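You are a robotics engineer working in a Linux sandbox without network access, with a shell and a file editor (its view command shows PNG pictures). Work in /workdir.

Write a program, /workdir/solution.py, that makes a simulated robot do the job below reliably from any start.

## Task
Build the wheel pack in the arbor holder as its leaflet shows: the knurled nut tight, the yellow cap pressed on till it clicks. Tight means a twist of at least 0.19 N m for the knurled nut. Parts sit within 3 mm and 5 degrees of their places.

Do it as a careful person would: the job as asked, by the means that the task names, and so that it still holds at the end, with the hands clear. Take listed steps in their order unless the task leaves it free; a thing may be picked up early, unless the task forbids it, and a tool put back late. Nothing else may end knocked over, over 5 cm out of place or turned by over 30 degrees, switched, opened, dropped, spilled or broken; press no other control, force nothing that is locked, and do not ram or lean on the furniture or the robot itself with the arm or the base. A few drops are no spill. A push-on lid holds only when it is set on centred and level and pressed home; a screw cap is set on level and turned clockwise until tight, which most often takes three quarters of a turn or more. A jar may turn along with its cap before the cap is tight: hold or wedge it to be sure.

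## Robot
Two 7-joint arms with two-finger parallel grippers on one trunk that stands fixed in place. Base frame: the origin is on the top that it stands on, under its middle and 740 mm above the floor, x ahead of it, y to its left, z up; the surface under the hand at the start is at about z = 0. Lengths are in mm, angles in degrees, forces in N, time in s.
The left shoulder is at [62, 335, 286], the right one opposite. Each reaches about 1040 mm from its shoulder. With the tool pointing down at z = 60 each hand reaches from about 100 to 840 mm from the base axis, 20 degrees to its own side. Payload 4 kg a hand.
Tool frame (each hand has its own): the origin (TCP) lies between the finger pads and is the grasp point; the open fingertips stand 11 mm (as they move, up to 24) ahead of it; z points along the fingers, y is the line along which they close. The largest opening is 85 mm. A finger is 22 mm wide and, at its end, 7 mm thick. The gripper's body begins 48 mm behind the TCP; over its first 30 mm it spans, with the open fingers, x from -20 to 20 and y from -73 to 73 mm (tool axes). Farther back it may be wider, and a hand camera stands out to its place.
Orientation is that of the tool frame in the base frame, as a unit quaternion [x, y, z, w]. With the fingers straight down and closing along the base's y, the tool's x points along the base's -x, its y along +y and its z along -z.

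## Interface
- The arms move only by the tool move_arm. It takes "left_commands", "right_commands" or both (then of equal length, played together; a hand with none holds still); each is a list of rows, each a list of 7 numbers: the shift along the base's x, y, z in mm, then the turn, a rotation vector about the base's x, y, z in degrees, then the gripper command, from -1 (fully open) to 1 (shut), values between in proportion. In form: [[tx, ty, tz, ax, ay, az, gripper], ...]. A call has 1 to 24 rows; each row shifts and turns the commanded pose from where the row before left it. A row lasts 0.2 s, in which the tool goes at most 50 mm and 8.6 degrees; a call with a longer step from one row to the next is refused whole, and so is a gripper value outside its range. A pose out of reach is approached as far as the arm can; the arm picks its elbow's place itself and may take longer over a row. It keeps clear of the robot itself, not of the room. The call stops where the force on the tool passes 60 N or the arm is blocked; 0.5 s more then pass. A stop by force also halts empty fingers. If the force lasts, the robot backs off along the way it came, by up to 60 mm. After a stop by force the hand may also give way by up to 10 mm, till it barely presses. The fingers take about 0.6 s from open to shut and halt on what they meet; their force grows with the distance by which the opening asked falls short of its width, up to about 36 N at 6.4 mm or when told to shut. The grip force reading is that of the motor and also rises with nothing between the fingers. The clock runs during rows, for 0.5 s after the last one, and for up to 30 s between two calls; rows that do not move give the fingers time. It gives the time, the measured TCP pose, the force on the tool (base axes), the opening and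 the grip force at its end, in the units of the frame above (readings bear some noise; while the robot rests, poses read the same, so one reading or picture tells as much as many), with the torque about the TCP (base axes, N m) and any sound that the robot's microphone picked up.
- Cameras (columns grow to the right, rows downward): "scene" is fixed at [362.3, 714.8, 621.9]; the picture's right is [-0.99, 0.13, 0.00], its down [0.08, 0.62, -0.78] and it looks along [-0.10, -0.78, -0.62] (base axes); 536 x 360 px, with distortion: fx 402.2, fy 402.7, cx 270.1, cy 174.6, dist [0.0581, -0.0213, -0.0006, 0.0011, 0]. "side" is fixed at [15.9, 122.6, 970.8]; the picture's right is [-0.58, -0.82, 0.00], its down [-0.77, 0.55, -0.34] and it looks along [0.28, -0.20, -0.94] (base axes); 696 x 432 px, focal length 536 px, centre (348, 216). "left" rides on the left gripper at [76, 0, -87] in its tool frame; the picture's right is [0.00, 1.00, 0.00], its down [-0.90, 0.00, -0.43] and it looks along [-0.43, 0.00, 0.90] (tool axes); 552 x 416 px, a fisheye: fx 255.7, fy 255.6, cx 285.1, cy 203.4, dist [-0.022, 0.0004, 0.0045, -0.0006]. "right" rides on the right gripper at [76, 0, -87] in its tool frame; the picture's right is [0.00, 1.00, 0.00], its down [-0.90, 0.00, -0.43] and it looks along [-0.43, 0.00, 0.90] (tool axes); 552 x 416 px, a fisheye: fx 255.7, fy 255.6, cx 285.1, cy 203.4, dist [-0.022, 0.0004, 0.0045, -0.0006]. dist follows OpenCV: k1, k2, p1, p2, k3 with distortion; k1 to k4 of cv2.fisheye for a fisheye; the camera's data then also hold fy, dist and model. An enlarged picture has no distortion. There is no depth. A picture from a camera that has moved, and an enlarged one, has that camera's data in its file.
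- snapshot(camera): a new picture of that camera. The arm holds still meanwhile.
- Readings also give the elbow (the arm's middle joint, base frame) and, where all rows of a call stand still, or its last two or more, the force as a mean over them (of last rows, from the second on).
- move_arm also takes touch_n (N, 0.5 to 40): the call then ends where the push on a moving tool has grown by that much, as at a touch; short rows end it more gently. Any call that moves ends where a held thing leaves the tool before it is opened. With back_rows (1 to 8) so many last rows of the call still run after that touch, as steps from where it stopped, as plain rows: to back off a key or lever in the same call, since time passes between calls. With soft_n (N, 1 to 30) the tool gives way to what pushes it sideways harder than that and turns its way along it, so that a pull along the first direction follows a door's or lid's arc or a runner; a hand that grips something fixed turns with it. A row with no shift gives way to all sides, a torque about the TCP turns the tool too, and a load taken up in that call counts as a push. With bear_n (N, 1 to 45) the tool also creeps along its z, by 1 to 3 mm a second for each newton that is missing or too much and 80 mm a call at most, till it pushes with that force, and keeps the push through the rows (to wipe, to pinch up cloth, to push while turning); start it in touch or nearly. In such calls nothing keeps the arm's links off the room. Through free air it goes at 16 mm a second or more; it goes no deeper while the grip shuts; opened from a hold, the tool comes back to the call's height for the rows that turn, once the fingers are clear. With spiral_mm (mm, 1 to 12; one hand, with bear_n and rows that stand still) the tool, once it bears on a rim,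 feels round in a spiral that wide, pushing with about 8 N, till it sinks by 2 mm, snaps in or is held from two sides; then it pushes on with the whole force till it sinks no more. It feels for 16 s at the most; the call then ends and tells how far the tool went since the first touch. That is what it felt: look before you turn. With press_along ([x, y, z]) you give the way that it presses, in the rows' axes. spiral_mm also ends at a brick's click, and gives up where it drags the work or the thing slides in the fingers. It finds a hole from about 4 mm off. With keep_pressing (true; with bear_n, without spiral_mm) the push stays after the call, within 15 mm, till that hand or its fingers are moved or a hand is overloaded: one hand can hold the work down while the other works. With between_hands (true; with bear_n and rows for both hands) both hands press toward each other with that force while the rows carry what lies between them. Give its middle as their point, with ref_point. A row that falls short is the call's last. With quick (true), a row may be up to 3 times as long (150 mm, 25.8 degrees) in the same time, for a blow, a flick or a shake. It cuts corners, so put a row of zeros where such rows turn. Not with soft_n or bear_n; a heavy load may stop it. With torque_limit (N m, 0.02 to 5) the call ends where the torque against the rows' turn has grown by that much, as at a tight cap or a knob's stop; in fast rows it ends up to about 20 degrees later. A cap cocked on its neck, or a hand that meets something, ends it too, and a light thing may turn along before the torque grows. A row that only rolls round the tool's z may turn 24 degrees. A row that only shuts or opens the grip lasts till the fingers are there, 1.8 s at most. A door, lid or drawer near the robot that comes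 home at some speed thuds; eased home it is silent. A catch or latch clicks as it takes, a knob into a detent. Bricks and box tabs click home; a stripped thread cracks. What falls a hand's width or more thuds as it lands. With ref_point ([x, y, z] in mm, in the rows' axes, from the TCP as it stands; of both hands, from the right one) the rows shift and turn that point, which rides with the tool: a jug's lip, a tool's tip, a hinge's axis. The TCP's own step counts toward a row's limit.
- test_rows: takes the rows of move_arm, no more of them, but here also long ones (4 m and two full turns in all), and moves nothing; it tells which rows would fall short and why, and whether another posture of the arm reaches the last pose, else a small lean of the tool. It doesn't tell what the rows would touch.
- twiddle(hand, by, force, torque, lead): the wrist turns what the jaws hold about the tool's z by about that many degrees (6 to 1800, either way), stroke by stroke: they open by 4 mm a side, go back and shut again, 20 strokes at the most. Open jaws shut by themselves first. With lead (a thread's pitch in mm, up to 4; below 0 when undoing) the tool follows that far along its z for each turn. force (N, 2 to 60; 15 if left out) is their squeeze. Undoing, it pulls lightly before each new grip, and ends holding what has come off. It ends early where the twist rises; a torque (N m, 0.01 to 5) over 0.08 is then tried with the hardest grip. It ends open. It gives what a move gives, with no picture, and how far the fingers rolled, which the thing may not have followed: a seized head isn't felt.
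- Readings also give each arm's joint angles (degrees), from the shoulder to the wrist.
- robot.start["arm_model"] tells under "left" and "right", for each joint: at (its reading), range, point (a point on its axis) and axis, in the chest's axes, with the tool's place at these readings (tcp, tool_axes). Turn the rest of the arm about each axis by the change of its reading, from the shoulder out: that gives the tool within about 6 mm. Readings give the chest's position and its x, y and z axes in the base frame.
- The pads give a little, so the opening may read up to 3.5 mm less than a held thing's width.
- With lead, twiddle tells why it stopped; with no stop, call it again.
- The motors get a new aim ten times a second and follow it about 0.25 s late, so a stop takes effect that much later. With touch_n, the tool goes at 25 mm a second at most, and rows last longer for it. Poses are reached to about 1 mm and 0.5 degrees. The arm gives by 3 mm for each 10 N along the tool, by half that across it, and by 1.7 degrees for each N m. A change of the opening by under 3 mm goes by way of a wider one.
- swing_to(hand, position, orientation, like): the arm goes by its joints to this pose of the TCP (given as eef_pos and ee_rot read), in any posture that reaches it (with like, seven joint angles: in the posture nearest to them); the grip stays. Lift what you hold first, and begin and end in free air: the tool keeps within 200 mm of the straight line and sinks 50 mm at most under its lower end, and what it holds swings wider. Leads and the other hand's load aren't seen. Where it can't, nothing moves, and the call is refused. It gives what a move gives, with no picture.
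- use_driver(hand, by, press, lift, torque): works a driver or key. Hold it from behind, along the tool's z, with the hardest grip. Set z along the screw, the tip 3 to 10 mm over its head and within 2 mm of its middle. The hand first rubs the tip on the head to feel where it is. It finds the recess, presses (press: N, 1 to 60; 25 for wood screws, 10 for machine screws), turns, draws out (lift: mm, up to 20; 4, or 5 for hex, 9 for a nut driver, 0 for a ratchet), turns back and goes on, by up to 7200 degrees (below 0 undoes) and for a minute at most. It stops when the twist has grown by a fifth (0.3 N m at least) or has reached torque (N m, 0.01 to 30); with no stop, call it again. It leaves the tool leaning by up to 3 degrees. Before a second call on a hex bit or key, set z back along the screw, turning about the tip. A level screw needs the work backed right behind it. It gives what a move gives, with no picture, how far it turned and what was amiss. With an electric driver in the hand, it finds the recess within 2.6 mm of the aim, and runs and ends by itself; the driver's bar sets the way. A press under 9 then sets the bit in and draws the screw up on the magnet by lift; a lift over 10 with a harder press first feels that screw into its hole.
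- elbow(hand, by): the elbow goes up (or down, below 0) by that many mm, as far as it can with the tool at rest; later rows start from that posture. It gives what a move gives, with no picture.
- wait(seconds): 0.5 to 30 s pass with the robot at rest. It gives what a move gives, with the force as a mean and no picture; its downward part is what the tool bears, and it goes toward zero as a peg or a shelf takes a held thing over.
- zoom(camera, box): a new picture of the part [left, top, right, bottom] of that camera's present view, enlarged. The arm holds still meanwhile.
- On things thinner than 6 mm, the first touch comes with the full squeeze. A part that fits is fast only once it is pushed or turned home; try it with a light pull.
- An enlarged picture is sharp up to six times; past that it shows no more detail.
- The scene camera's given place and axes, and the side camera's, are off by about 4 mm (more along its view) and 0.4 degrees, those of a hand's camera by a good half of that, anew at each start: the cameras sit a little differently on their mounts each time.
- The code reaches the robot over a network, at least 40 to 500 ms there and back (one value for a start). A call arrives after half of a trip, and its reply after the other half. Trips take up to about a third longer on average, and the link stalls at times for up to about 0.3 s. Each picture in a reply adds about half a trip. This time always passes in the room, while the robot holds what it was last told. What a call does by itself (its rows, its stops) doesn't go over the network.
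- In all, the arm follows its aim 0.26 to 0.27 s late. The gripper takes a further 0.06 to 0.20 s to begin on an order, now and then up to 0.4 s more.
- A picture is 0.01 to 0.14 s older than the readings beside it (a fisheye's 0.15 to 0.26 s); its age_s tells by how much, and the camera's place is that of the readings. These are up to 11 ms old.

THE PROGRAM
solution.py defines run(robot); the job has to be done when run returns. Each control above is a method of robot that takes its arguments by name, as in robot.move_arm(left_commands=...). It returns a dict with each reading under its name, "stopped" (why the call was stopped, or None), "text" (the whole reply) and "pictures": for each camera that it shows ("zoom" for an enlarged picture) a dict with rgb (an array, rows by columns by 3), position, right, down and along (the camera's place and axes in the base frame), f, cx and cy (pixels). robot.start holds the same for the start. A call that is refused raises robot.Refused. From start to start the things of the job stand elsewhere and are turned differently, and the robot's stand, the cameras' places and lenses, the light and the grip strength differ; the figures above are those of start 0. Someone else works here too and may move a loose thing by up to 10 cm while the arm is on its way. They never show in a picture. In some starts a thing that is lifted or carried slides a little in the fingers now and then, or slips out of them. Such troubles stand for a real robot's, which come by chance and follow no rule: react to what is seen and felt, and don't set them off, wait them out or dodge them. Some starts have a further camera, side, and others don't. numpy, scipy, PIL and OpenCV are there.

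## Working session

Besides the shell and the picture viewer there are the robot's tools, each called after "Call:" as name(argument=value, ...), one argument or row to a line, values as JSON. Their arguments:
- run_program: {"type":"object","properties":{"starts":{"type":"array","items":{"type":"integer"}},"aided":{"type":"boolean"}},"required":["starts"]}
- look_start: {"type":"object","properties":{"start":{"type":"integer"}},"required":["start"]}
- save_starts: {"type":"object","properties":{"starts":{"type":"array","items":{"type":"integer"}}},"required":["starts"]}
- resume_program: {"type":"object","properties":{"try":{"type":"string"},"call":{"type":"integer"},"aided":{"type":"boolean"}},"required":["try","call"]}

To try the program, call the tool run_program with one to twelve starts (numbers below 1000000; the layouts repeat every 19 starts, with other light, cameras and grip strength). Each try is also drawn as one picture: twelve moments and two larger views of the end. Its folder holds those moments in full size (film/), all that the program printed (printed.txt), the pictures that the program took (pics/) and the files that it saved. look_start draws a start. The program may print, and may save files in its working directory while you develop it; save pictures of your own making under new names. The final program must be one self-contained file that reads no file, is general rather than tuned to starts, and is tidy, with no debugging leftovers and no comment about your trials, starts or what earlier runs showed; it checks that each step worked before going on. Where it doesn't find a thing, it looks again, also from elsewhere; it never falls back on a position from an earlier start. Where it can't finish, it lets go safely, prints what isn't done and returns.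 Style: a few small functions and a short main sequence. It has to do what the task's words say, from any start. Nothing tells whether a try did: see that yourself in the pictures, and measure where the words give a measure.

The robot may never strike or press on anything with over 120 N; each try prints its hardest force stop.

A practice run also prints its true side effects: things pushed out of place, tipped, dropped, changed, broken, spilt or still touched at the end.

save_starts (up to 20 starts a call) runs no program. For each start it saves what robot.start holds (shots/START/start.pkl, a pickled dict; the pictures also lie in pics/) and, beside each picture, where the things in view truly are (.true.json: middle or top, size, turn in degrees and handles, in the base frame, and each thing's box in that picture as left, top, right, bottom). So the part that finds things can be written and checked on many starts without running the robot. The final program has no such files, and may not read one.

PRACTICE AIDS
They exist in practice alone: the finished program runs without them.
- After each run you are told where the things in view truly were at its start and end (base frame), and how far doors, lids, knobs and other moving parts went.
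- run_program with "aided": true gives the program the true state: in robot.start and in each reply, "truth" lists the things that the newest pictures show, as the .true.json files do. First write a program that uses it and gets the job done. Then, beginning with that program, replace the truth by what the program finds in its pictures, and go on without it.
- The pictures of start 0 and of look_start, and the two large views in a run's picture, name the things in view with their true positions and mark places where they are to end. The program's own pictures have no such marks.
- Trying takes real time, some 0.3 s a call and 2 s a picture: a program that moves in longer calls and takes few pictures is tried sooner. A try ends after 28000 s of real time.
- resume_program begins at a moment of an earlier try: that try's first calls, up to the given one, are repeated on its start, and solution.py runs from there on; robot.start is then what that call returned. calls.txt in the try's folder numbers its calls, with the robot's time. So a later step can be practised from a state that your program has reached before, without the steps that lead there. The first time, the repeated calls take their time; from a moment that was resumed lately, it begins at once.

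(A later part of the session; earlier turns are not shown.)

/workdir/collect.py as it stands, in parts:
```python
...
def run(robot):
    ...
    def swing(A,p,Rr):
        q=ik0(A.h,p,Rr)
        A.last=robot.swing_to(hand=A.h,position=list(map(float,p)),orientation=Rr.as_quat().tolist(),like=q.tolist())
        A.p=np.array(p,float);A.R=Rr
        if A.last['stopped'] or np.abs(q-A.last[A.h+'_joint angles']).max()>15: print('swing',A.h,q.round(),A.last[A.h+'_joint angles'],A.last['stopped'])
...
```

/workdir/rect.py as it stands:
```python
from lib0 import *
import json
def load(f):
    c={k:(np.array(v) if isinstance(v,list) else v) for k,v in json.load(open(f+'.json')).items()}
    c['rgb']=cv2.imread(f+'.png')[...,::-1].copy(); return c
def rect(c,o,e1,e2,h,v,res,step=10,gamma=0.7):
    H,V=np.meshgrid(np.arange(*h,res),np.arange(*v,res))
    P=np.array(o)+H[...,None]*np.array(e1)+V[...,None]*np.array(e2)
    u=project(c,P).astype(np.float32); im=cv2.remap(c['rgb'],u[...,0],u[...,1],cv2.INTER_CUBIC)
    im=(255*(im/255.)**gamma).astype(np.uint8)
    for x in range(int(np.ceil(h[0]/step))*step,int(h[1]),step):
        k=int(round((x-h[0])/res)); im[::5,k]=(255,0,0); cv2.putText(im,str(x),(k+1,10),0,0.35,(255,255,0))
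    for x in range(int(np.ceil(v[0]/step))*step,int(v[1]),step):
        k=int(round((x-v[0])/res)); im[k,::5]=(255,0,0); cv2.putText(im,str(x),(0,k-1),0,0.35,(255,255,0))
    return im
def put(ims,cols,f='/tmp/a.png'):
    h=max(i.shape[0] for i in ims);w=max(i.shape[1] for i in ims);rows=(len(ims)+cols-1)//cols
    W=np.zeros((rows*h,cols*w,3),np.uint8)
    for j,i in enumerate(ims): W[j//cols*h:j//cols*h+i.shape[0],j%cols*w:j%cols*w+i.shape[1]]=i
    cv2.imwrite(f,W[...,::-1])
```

View /tmp/a.png

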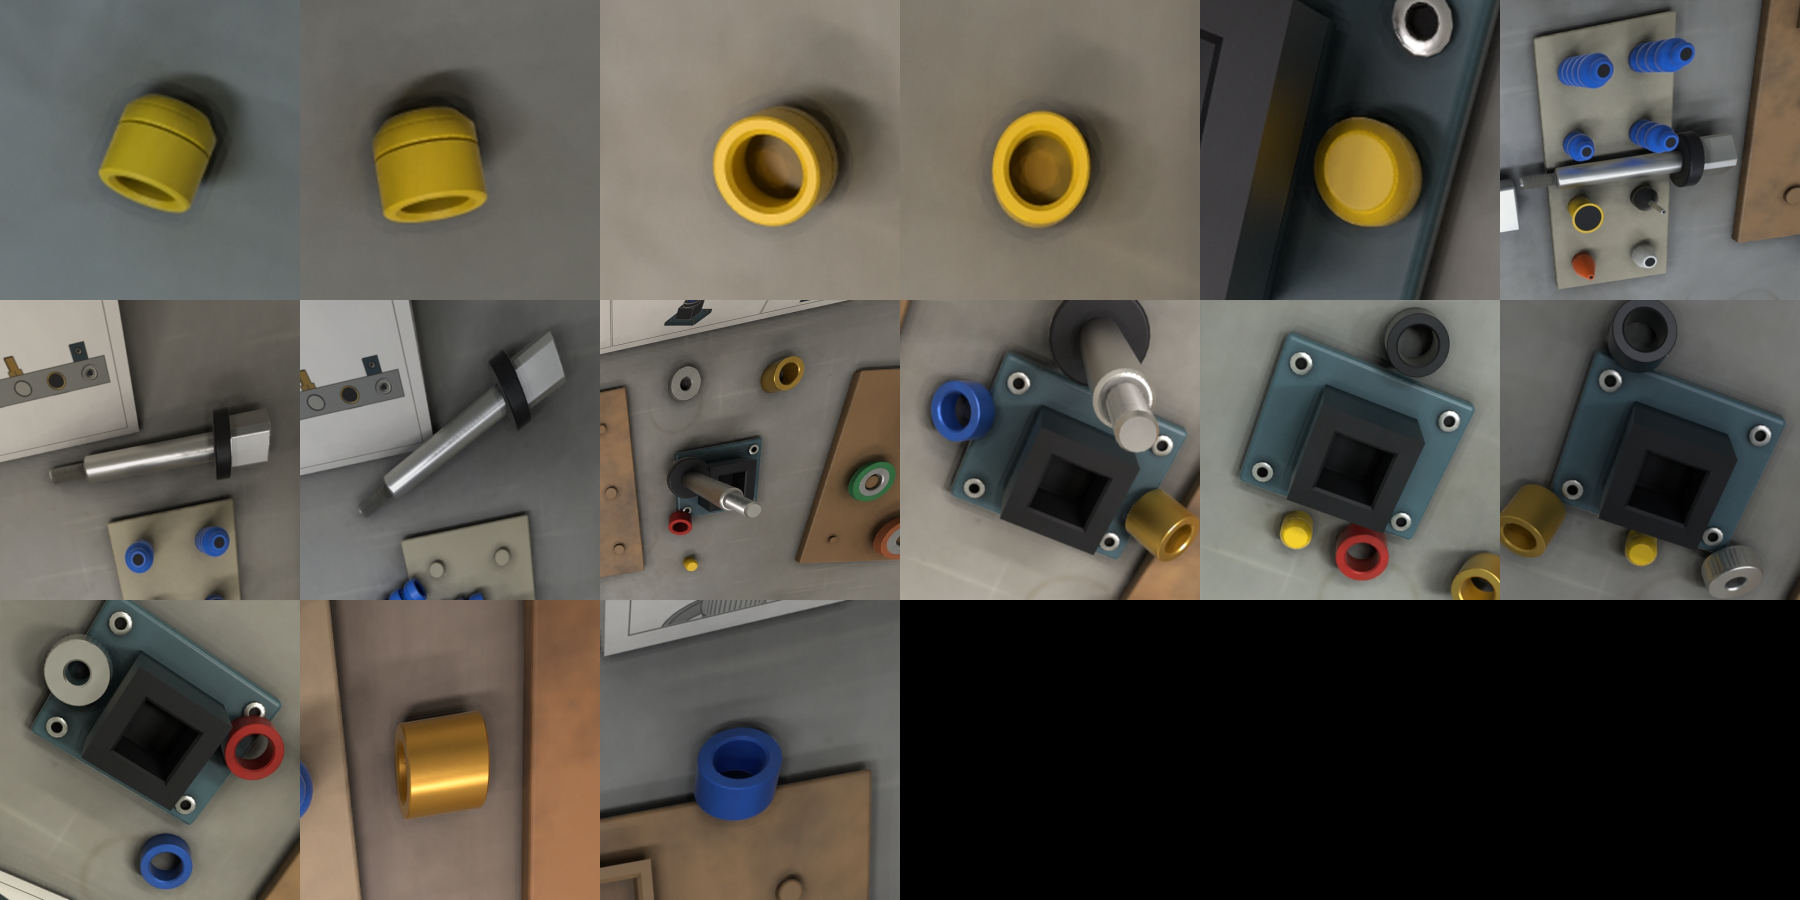

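```bash
cd /workdir; cat > src/10_head.py <<'E'
"""Builds the wheel pack: arbor into its holder, spacers and wheels onto it, nut tight, cap pressed on.

Lengths are in mm and angles in degrees. A pose is a pair (point, 3 x 3 matrix of axes) in the base frame.
"""
from dataclasses import dataclass
from functools import cached_property, lru_cache

import cv2
import numpy as np
from scipy import ndimage
from scipy.spatial.transform import Rotation

X, Y, Z = np.eye(3)


class Failed(Exception):
    """A step did not work."""


# ---------------------------------------------------------------- geometry

def unit(v):
    return np.asarray(v, float) / np.linalg.norm(v, axis=-1, keepdims=True)


def turn(axis, degrees):
    return Rotation.from_rotvec(np.radians(degrees) * np.asarray(axis, float)).as_matrix()


def turn_vector(matrix):
    return Rotation.from_matrix(matrix).as_rotvec(degrees=True)


def angle(a, b):
    return np.degrees(np.arccos(np.clip(unit(a) @ unit(b), -1, 1)))


def heading(degrees):
    return np.array([np.cos(np.radians(degrees)), np.sin(np.radians(degrees)), 0])


def frame(z, x=(1, 0.01, 0.02)):
    """Axes with the given z, and x as near to the given one as can be."""
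    z = unit(z)
    x = unit(x - z * (z @ x) + 1e-9 * np.array([1, 2, 0]))
    return np.array([x, [z[1] * x[2] - z[2] * x[1], z[2] * x[0] - z[0] * x[2], z[0] * x[1] - z[1] * x[0]], z]).T


def lattice(*axes):
    return np.stack(np.meshgrid(*axes, indexing="ij"), -1).astype(float)


E
cat > src/20_shapes.py <<'E'
# ---------------------------------------------------------------- the parts' shapes

def line_samples(segments, step=2.0):
    """Points along straight edges, with the edges' directions."""
    points, tangents = [], []
    for a, b in np.asarray(segments, float):
        n = max(1, int(np.linalg.norm(b - a) / step))
        points.append(a + np.outer((np.arange(n) + 0.5) / n, b - a))
        tangents.append(np.tile(unit(b - a), (n, 1)))
    return np.vstack(points), np.vstack(tangents)


def circle_samples(radius, z, step=2.0):
    n = int(2 * np.pi * radius / step)
    out = np.array([heading(a) for a in (np.arange(n) + 0.5) * 360 / n])
    return radius * out + z * Z, np.cross(Z, out)


def joined(samples):
    return tuple(np.vstack(column) for column in zip(*samples))


def outline(corners, z):
    corners = [(x, y, z) for x, y in corners]
    return list(zip(corners, corners[1:] + corners[:1]))


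def rectangle(x, y, z):
    return outline([(x, y), (-x, y), (-x, -y), (x, -y)], z)


def unhidden(points, eye, inside):
    """Which of the points the eye sees past the solid that inside() describes."""
    steps = np.arange(1.5, 60, 2.5)[:, None, None]
    return ~inside(points + steps * unit(eye - points)).any(0)


class Turned:
    """A solid of revolution about z, given by the corners (radius, z) of its section."""

    def __init__(self, section, marks=(), plain=()):
        self.section = np.array(section, float)
        self.radius, self.low, self.high = self.section[:, 0].max(), self.section[:, 1].min(), self.section[:, 1].max()
        corners = [c for c in section if c not in plain]
        self.circles = joined([circle_samples(r, z) for r, z in corners + list(marks) if r > 0])
        self.sides = [(a, b) for a, b in zip(section, section[1:] + section[:1])
                      if abs(a[1] - b[1]) > 3 and a[0] > 0 and a in corners and b in corners]
        self.solid = np.zeros((int(4 * (self.high - self.low)) + 9, int(4 * self.radius) + 9), np.uint8)
        cv2.fillPoly(self.solid, [np.int32(np.round(4 * (self.section - [0, self.low - 1])))], 1)
        self.solid = cv2.erode(self.solid, np.ones((3, 3)))

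    def inside(self, p):
        row = np.clip(4 * (p[..., 2] - self.low + 1) + 0.5, 0, self.solid.shape[0] - 1)
        column = np.minimum(4 * np.hypot(p[..., 0], p[..., 1]) + 0.5, self.solid.shape[1] - 1)
        return self.solid[row.astype(int), column.astype(int)] > 0

    @lru_cache(maxsize=20000)
    def seen_from(self, polar, distance):
        """The creases and outlines that show to an eye in the xz plane."""
        eye = distance * turn(Y, polar)[:, 2]
        samples = [self.circles]
        for (r0, z0), (r1, z1) in self.sides:
            cosine = (r0 + (eye[2] - z0) * (r1 - r0) / (z1 - z0)) / max(eye[0], 1e-6)
            if abs(cosine) < 1:
                for sign in (1, -1):
                    out = heading(sign * np.degrees(np.arccos(cosine)))
                    samples.append(line_samples([(r0 * out + z0 * Z, r1 * out + z1 * Z)], 1.5))
        points, tangents = joined(samples)
        shown = unhidden(points, eye, self.inside)
        return points[shown], tangents[shown]

    def edges(self, pose, eye):
        centre, axis = pose[0], pose[1][:, 2]
        axes, distance = frame(axis, eye - centre), np.linalg.norm(eye - centre)
        points, tangents = self.seen_from(2 * round(angle(axis, eye - centre) / 2), 1.1 ** round(np.log(distance) / 0.0953))
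        return centre + points @ axes.T, tangents @ axes.T

    def depth(self, axis):
        """How far the lowest point lies under the origin."""
        return (self.section[:, 0] * np.hypot(axis[0], axis[1]) - self.section[:, 1] * axis[2]).max()

    @cached_property
    def skin(self):
        """Points all over the surface."""
        ends = np.c_[self.section[:, 0], 0 * self.section[:, 0], self.section[:, 1]]
        section = np.vstack([ends, line_samples(list(zip(ends, np.roll(ends, -1, 0))))[0]])
        return np.vstack([circle_samples(r, z, 1.5)[0] for r, _, z in section if r > 1])


class Wire:
    """A solid given by its edges and by a test for the points that it hides."""

    def __init__(self, samples, inside):
        (self.points, self.tangents), self.inside = joined(samples), inside

    def edges(self, pose, eye):
        centre, axes = pose
        shown = unhidden(self.points, (eye - centre) @ axes, self.inside)
        return centre + self.points[shown] @ axes.T, self.tangents[shown] @ axes.T


def ring(radius, height, bore=10.25, bevel=0.6, hub=None):
    h = height / 2
    upper = [(bore, h - 1), (bore + 1, h)] + ([(radius - bevel, h), (radius, h - bevel)] if bevel else [(radius, h)])
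    return Turned(upper + [(r, -z) for r, z in upper[::-1]], marks=[(hub, h), (hub, -h)] if hub else [])


def in_foot(p):
    x, y = np.abs(p[..., 0]), np.abs(p[..., 1])
    return ((np.maximum(x, y) < 14.6) & (x + y < 25.6) & (np.abs(p[..., 2] + 21) < 14.6)) | ARBOR.inside(p)


def in_holder(p):
    return (np.abs(p[..., :2]).max(-1) < BLOCK - 0.4) & (p[..., 2] < SOCKET_TOP - 0.4)


# The arbor's origin is the middle of its flange, the holder's lies on the bench, the others' is their middle.
FOOT_END, FLANGE, SHOULDER, TIP = -36.0, 6.0, 115.0, 148.0
PLATE, PLATE_TOP, BLOCK, SOCKET_TOP = (43.5, 53.5), 12.0, 27.0, 50.0
ARBOR = Turned([(0, -36), (14.5, -36), (14.5, -6), (23.5, -6), (24, -5.5), (24, 5.5), (23.5, 6), (9.9, 6), (9.9, 114),
                (8.9, 115), (5.8, 115), (5.8, 146.5), (4.5, 148), (0, 148)], plain=[(14.5, -36), (14.5, -6)])
OCTAGON = [(15, 11), (11, 15), (-11, 15), (-15, 11), (-15, -11), (-11, -15), (11, -15), (15, -11)]
FOOT = Wire([line_samples(outline(OCTAGON, -36) + [((x, y, -35), (x, y, -7)) for x, y in OCTAGON])], in_foot)
SCREWS = [np.array([x, y, 0]) for x in (-33, 33) for y in (-43, 43)]
HOLDER = Wire([line_samples(rectangle(BLOCK, BLOCK, SOCKET_TOP) + rectangle(16.75, 16.75, SOCKET_TOP))]
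              + [(at + p, t) for at in SCREWS for p, t in (circle_samples(6, 13, 1.5), circle_samples(3.1, 15, 1.5))]
              + [line_samples(rectangle(*PLATE, PLATE_TOP - 1), 5)], in_holder)
CUP = Turned([(10.25, -13), (10.25, -9), (11.25, -8), (22, -8), (33.5, 8), (33, 14), (37.5, 14), (37.5, 7), (25, -14), (11.25, -14)])
CAP = Turned([(0, 9), (6.3, 9), (9.5, 5.5), (9.5, -9), (7, -9), (6.2, -8), (6.2, 4), (0, 4)], marks=[(9.5, 2)])


@dataclass(eq=False)
class Part:
    name: str
    shape: Turned
    colour: str
    reversible: bool = True
    pose: tuple = None


E
cat > src/30_vision.py <<'E'
# ---------------------------------------------------------------- pictures

BINS = 12
COLOURS = {  # ranges of hue (degrees), saturation and brightness (the bench has 1)
    "red": ((-20, 9), (0.45, 1), (0.25, 9)),
    "orange": ((9, 24), (0.5, 1), (0.5, 9)),
    "brass": ((36, 56), (0.42, 1), (0.35, 9)),
    "yellow": ((40, 62), (0.62, 1), (0.6, 9)),
    "green": ((110, 165), (0.3, 1), (0.25, 9)),
    "blue": ((208, 240), (0.5, 1), (0.3, 9)),
    "teal": ((180, 212), (0.18, 0.62), (0.25, 1.3)),
    "wood": ((20, 38), (0.2, 0.62), (0.45, 2)),
    "black": ((-60, 300), (0, 0.35), (0, 0.62)),
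    "grey": ((-60, 300), (0, 0.17), (0.6, 9)),
}


class View:
    """An enlarged (so undistorted) picture with its camera."""

    def __init__(self, picture, white, mount):
        axes = np.stack([picture[k] for k in ("right", "down", "along")], 1)
        self.given = np.array(picture["position"]), Rotation.from_matrix(axes).as_matrix()
        self.f, self.middle = picture["f"], np.array([picture["cx"], picture["cy"]]) - 0.5
        self.rgb = picture["rgb"].astype(np.float32) / np.float32(white)
        self.size = np.array(self.rgb.shape[1::-1])
        self.mount = mount

    @property
    def camera(self):
        """The camera's pose, corrected by the shift and turn in which its mount is off."""
        position, axes = self.given
        return position + axes @ self.mount[:3], axes @ turn(self.mount[3:], 1)

    def project(self, points, camera=None):
        eye, axes = camera or self.camera
        local = (points - eye) @ axes
        return self.f * local[..., :2] / np.maximum(local[..., 2:], 1) + self.middle

    def within(self, pixels, margin=2):
        return ((pixels > margin) & (pixels < self.size - 1 - margin)).all(-1)

    def scale(self, point):
        """Pixels for each mm at that point."""
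        eye, axes = self.camera
        return self.f / max((point - eye) @ axes[:, 2], 1)

    def sample(self, image, points):
        """The image's values at a lattice of points, and which of them are in view."""
        pixels = self.project(points).astype(np.float32)
        return cv2.remap(image.astype(np.float32), pixels, None, cv2.INTER_LINEAR), self.within(pixels)

    @cached_property
    def hsv(self):
        hsv = cv2.cvtColor(cv2.GaussianBlur(self.rgb, (0, 0), 0.8), cv2.COLOR_RGB2HSV)
        hsv[..., 0] = (hsv[..., 0] + 60) % 360 - 60
        bench = (hsv[..., 1] < 0.15) & (hsv[..., 2] > 70) & (hsv[..., 2] < 175)
        hsv[..., 2] /= np.median(hsv[..., 2][bench]) if bench.mean() > 0.05 else 115
        return hsv

    def mask(self, colour):
        low, high = np.array(COLOURS[colour], np.float32).T
        return ((self.hsv >= low) & (self.hsv <= high)).all(-1)

    @cached_property
    def edges(self):
        """Edge points; and for each direction and pixel the nearest such point and its distance."""
        image = cv2.GaussianBlur(np.log(self.rgb + 40), (0, 0), 0.9 if self.f < 700 else 1.3)
        gx, gy = cv2.Sobel(image, -1, 1, 0), cv2.Sobel(image, -1, 0, 1)
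        xx, yy, xy = (gx * gx).sum(2), (gy * gy).sum(2), (gx * gy).sum(2)
        strength, normal = np.sqrt(xx + yy), np.arctan2(2 * xy, xx - yy) / 2
        across = np.dstack([np.cos(normal), np.sin(normal)])
        pixels = np.float32(np.dstack(np.indices(strength.shape)[::-1]))
        ahead, behind = (cv2.remap(strength, pixels + s * across, None, cv2.INTER_LINEAR) for s in (1, -1))
        ridge = (strength > np.maximum(ahead, behind)) & (strength > 3.5 * np.median(strength))
        pixels += across * ((ahead - behind) / (4 * strength - 2 * ahead - 2 * behind + 1e-6) * ridge)[..., None]
        points, nearest, distance, first = [], [], [], 0
        for k in range(BINS):
            chosen = ridge & (np.cos(2 * (normal - k * np.pi / BINS)) > np.cos(2 * np.pi / BINS))
            chosen[0, 0] = True
            d, label = cv2.distanceTransformWithLabels(np.uint8(~chosen), cv2.DIST_L2, 5, labelType=cv2.DIST_LABEL_PIXEL)
            points.append(pixels[chosen])
            nearest.append(np.uint16(np.minimum(label - 1 + first, 65535)))
            distance.append(np.uint8(np.minimum(4 * d, 255)))
            first += chosen.sum()
        return np.vstack(points), np.array(nearest), np.array(distance)

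    def outline(self, shape, pose, camera=None):
        """The shape's visible edge points, their pixels, their normals in the picture and their direction bins."""
        camera = camera or self.camera
        points, tangents = shape.edges(pose, camera[0])
        pixels = self.project(points, camera)
        along = unit(self.project(points + 0.1 * tangents, camera) - pixels + 1e-9)
        normals = along[:, ::-1] * [-1, 1]
        return points, pixels, normals, np.round(np.arctan2(normals[:, 1], normals[:, 0]) * BINS / np.pi).astype(int) % BINS


def match(view, shape, pose, reach):
    """Pairs the shape's edge points with the picture's: points, directions of the gaps, gaps (mm) and weights."""
    eye, axes = view.camera
    points, pixels, normals, bins = view.outline(shape, pose)
    seen = view.within(pixels)
    points, pixels, normals, bins = points[seen], pixels[seen], normals[seen], bins[seen]
    found, nearest, _ = view.edges
    column, row = np.round(pixels).astype(int).T
    offset = found[nearest[bins, row, column]] - pixels
    plane = np.c_[normals, -((pixels - view.middle) * normals).sum(1) / view.f] @ axes.T
    scale = view.f / ((points - eye) @ axes[:, 2]) * np.linalg.norm(plane, axis=1)
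    gap = (offset * normals).sum(1) / scale
    away = np.hypot(gap, np.maximum(np.linalg.norm(offset, axis=1) - 1, 0) / scale / 2)
    weight = np.maximum(1 - (away / np.maximum(reach, 1.8 / scale)) ** 2, 0) ** 2
    return points, unit(plane), gap, weight


def refine(views, shape, pose, reaches=(4, 3, 2, 2, 1.5, 1, 1, 0.7, 0.7), stiffness=(1, 1, 1, 100, 100, 100), mount=None):
    """Fits the pose (and, if given, the views' mount) to the edges. Gives it with the share of edges that are borne out."""
    centre, axes = pose
    for reach in reaches:
        normal, right = np.diag(np.r_[stiffness, [0.1] * 3, [1e4] * 3]), np.zeros(12)
        for view in views:
            points, push, gap, weight = match(view, shape, (centre, axes), reach)
            eye, camera = view.camera
            free = mount is view.mount
            rows = np.hstack([push, np.cross(points - centre, push), -free * push @ camera,
                              -free * np.cross(points - eye, push) @ camera])
            normal += rows.T @ (rows * weight[:, None])
            right += rows.T @ (weight * gap)
        step = np.linalg.solve(normal, right)
        centre, axes = centre + step[:3], turn(np.degrees(step[3:6]), 1) @ axes
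        if mount is not None:
            mount += np.r_[step[6:9], np.degrees(step[9:])]
    weights = np.concatenate([match(view, shape, (centre, axes), reaches[-1])[3] for view in views])
    return (centre, axes), weights.sum() / (len(weights) + 20)


def search(views, shape, poses, shifts, blur=2.0, keep=4):
    """Tries each pose at each shift and gives the few whose edges lie nearest to the pictures'."""
    support, count = np.zeros((len(poses), len(shifts))), np.full((len(poses), 1), 10.0)
    for view in views:
        camera, distance = view.camera, view.edges[2]
        middle = np.mean([pose[0] for pose in poses], 0)
        moves = np.round(view.project(middle + shifts) - view.project(middle)).astype(int) @ [1, view.size[0]]
        worth = np.exp(-0.5 * (np.arange(256, dtype=np.float32) / (4 * blur * view.scale(middle))) ** 2)
        for k, pose in enumerate(poses):
            _, pixels, _, bins = view.outline(shape, pose, camera)
            used = np.linspace(0, len(pixels) - 1, 60).astype(int)
            used = used[view.within(pixels[used])]
            index = bins[used] * distance[0].size + np.round(pixels[used]).astype(int) @ [1, view.size[0]]
            support[k] += worth[distance.take(index[:, None] + moves, mode="clip")].sum(0)
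            count[k] += len(used)
    score = support / count
    return [(poses[k][0] + shifts[score[k].argmax()], poses[k][1]) for k in np.argsort(-score.max(1))[:keep]]


def best_fit(views, shape, poses, **options):
    return max((refine(views, shape, pose, **options) for pose in poses), key=lambda fit: fit[1])


def peaks(views, masks, cells, height, radius, most, least=0.15):
    """The places in a plane where the views agree that their masks are set."""
    points = np.dstack([cells, np.full(cells.shape[:2], height)])
    total, seen = 0, 0
    for view, mask in zip(views, masks):
        values, within = view.sample(mask, points)
        total, seen = total + values * within, seen + within
    share = ndimage.gaussian_filter(total / np.maximum(seen, min(1.5, len(views))), 0.6 * radius / 3)
    top = (share == ndimage.maximum_filter(share, 7)) & (share > least * share.max()) & (share > 0.03)
    return points[top][np.argsort(-share[top])[:most]]


def showing(views, point, most=4):
    """The views that show the point best."""
    views = [view for view in views if view.within(view.project(point), 12)]
    return sorted(views, key=lambda view: -view.scale(point) * (view.camera[0] - point)[2] / np.linalg.norm(view.camera[0] - point))[:most]


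E
cat > build.sh <<'E'
#!/bin/bash
cd /workdir; cat src/*.py > ${1:-sol.py}
E
chmod +x build.sh; ./build.sh
cat > dat.py <<'E'
import pickle, numpy as np, cv2
from sol import *
from rect import put
def white_of(pics):
    px=np.vstack([p['rgb'][::4,::4].reshape(-1,3) for p in pics]).astype(float)
    m=(np.ptp(px,axis=1)<0.25*px.max(1))&(px.max(1)>60); w=np.median(px[m]/px[m][:,1:2],0); return w
def load(n):
    log,th=pickle.load(open(f'/workdir/data/{n}.pkl','rb'))
    W={h:white_of([l[3] for l in log[1:] if l[0]=='survey' and l[1]==h]) for h in('left','right')}
    M={h:np.zeros(6) for h in W}; V={}
    for l in log[1:]:
        v=View(l[3],W[l[1]],M[l[1]]); v.hand=l[1]; V.setdefault(l[0],[]).append(v)
    return V,M,th,log[0][1]
HY={0:(320,40),1:(370,-10),2:(370,-10),3:(320,-60),4:(370,-10),5:(370,90),6:(370,-110),7:(370,-10),8:(370,90),9:(370,-10),10:(320,90),11:(370,-10),12:(370,-10),13:(320,-10),14:(320,-10),15:(370,-10),16:(370,90),17:(370,90),18:(370,-10)}
def draw(v,shapes,c=None,half=None,sz=450,edges=False,reach=0.7):
    im=np.clip(v.rgb,0,255).astype(np.uint8)
    if edges:
        im=im.copy(); e=np.round(v.edges[0]).astype(int).clip(0,551); im[e[:,1],e[:,0]]=(255,255,255)
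    if c is None: u=v.size/2-0.5;h=v.size[0]/2
    else: u=v.project(np.array(c,float));h=half*v.scale(np.array(c,float))
    s=sz/(2*h); A=np.array([[s,0,sz/2-s*u[0]],[0,s,sz/2-s*u[1]]]); im=cv2.warpAffine(im,A,(sz,sz),flags=cv2.INTER_CUBIC)
    im=(255*(im/255.)**0.75).astype(np.uint8)
    for sh,pose in shapes:
        p,_,g,w=match(v,sh,pose,reach)
        for q,k in zip(v.project(p),w):
            x,y=A@[*q,1]; cv2.circle(im,(int(round(x*4)),int(round(y*4))),4,(0,255,0) if k>0.3 else (255,0,255),-1,shift=2)
    return im
E
cat > t1.py <<'E'
from dat import *
import time
for n in (19,21,22,23,25,26,27,29,30,34):
    V,M,th,st=load(n);t=time.time()
    H=np.array([*HY[n%19],0.])
    pose=(H+[2,-3,0],np.eye(3));out=[]
    for h in('left','right'):
        vs=[v for v in V['holder'] if v.hand==h]
        sh=lattice(np.arange(-8,9,2),np.arange(-8,9,2),[0]).reshape(-1,3)
        p,s=refine(vs,HOLDER,pose,reaches=(6,6,5,4,4,3,3,2,2,1.5,1,1,.7,.7,.5,.5),stiffness=(.1,.1,.1,1e9,1e9,100),mount=M[h])
        print(n,h,(p[0]-H).round(2),turn_vector(p[1]).round(2),round(s,2),M[h].round(2),round(time.time()-t,1))
        if n==19: out+=[draw(v,[(HOLDER,p)],sz=552) for v in vs]
    if n==19: put(out,3)
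E
python3 t1.py
```

```text
19 left [ 1.24 -3.73 -1.3 ] [ 0.    0.   -1.53] 0.23 [-1.37 11.69  1.31  1.91 -0.22  1.52] 0.3
19 right [ 1.47 -2.63 -6.47] [-0.    0.   -0.55] 0.31 [-1.66  9.74 12.24  1.68  0.18  0.69] 0.5
21 left [ 1.21 -3.16 -8.77] [-0.    0.    0.01] 0.22 [25.77 -0.87 10.4   0.36 -3.83 -0.99] 0.2
21 right [ 1.55 -0.97  4.3 ] [-0.    0.   -0.95] 0.27 [ -3.06 -11.55  -4.25  -2.07   0.15   0.88] 0.4
22 left [  0.86  -2.46 -13.33] [-0.    0.   -2.89] 0.35 [12.17  1.11 16.81  0.89 -2.82  2.16] 0.2
22 right [ 1.84 -3.89  0.6 ] [ 0.    0.   -0.62] 0.2 [-2.92 13.9  -0.44  1.97  0.17  0.79] 0.4
23 left [ 0.51 -2.22 -8.59] [-0.   -0.   -2.93] 0.38 [ 2.49 -5.14  9.51 -0.34 -1.22  2.5 ] 0.2
23 right [  2.75  -2.85 -12.78] [ 0.   -0.    0.25] 0.3 [-7.93 10.65 14.96  2.38  1.35  0.25] 0.4
25 left [3.53 0.62 8.99] [-0.    0.    0.81] 0.23 [ 12.11   1.03 -10.41  -0.41  -1.99  -1.35] 0.2
25 right [ 0.55 -1.86 21.04] [-0.    0.   -0.61] 0.26 [ -5.71  -2.01 -17.25  -1.56   0.71   0.66] 0.4
26 left [ 3.13 -0.16  4.72] [-0.    0.    0.73] 0.2 [ 1.659e+01  8.500e-01 -5.140e+00 -1.000e-02 -2.820e+00 -1.270e+00] 0.2
26 right [  2.6    0.65 -46.48] [-0.   -0.   -0.76] 0.31 [  6.6  -20.6   50.68  -0.32  -1.15   0.7 ] 0.4
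27 left [ 0.61 -1.76 19.87] [-0.    0.   -1.24] 0.27 [ -0.27   6.35 -16.37  -0.04  -0.21   1.28] 0.2
27 right [ 1.99 -2.36 -5.28] [0.   0.   0.01] 0.25 [-4.390e+00  1.115e+01  1.081e+01  1.980e+00  8.400e-01  1.000e-02] 0.4
29 left [ 4.47 -1.42 -7.97] [-0.    0.    0.32] 0.16 [13.19  0.02  8.25  0.54 -2.03 -0.82] 0.2
29 right [ 4.19 -1.66  0.12] [-0.    0.   -1.28] 0.24 [ 1.12 -1.44  1.44  0.01 -0.42  1.18] 0.4
30 left [ -0.57  -3.2  -10.54] [-0.    0.   -3.44] 0.37 [ 2.25 -3.69 13.1   0.02 -1.23  3.  ] 0.2
30 right [ 3.08 -2.65 -6.56] [-0.    0.   -2.25] 0.29 [ 4.87 -6.94  6.44 -0.57 -1.31  1.8 ] 0.4
34 left [2.96 0.56 7.44] [-0.   0.   1.1] 0.2 [11.22 -7.71 -9.35 -1.87 -1.76 -1.14] 0.2
34 right [  2.52  -1.82 -32.61] [-0.    0.   -2.33] 0.28 [  3.42 -27.69  36.48  -2.1   -1.06   2.18] 0.4
```

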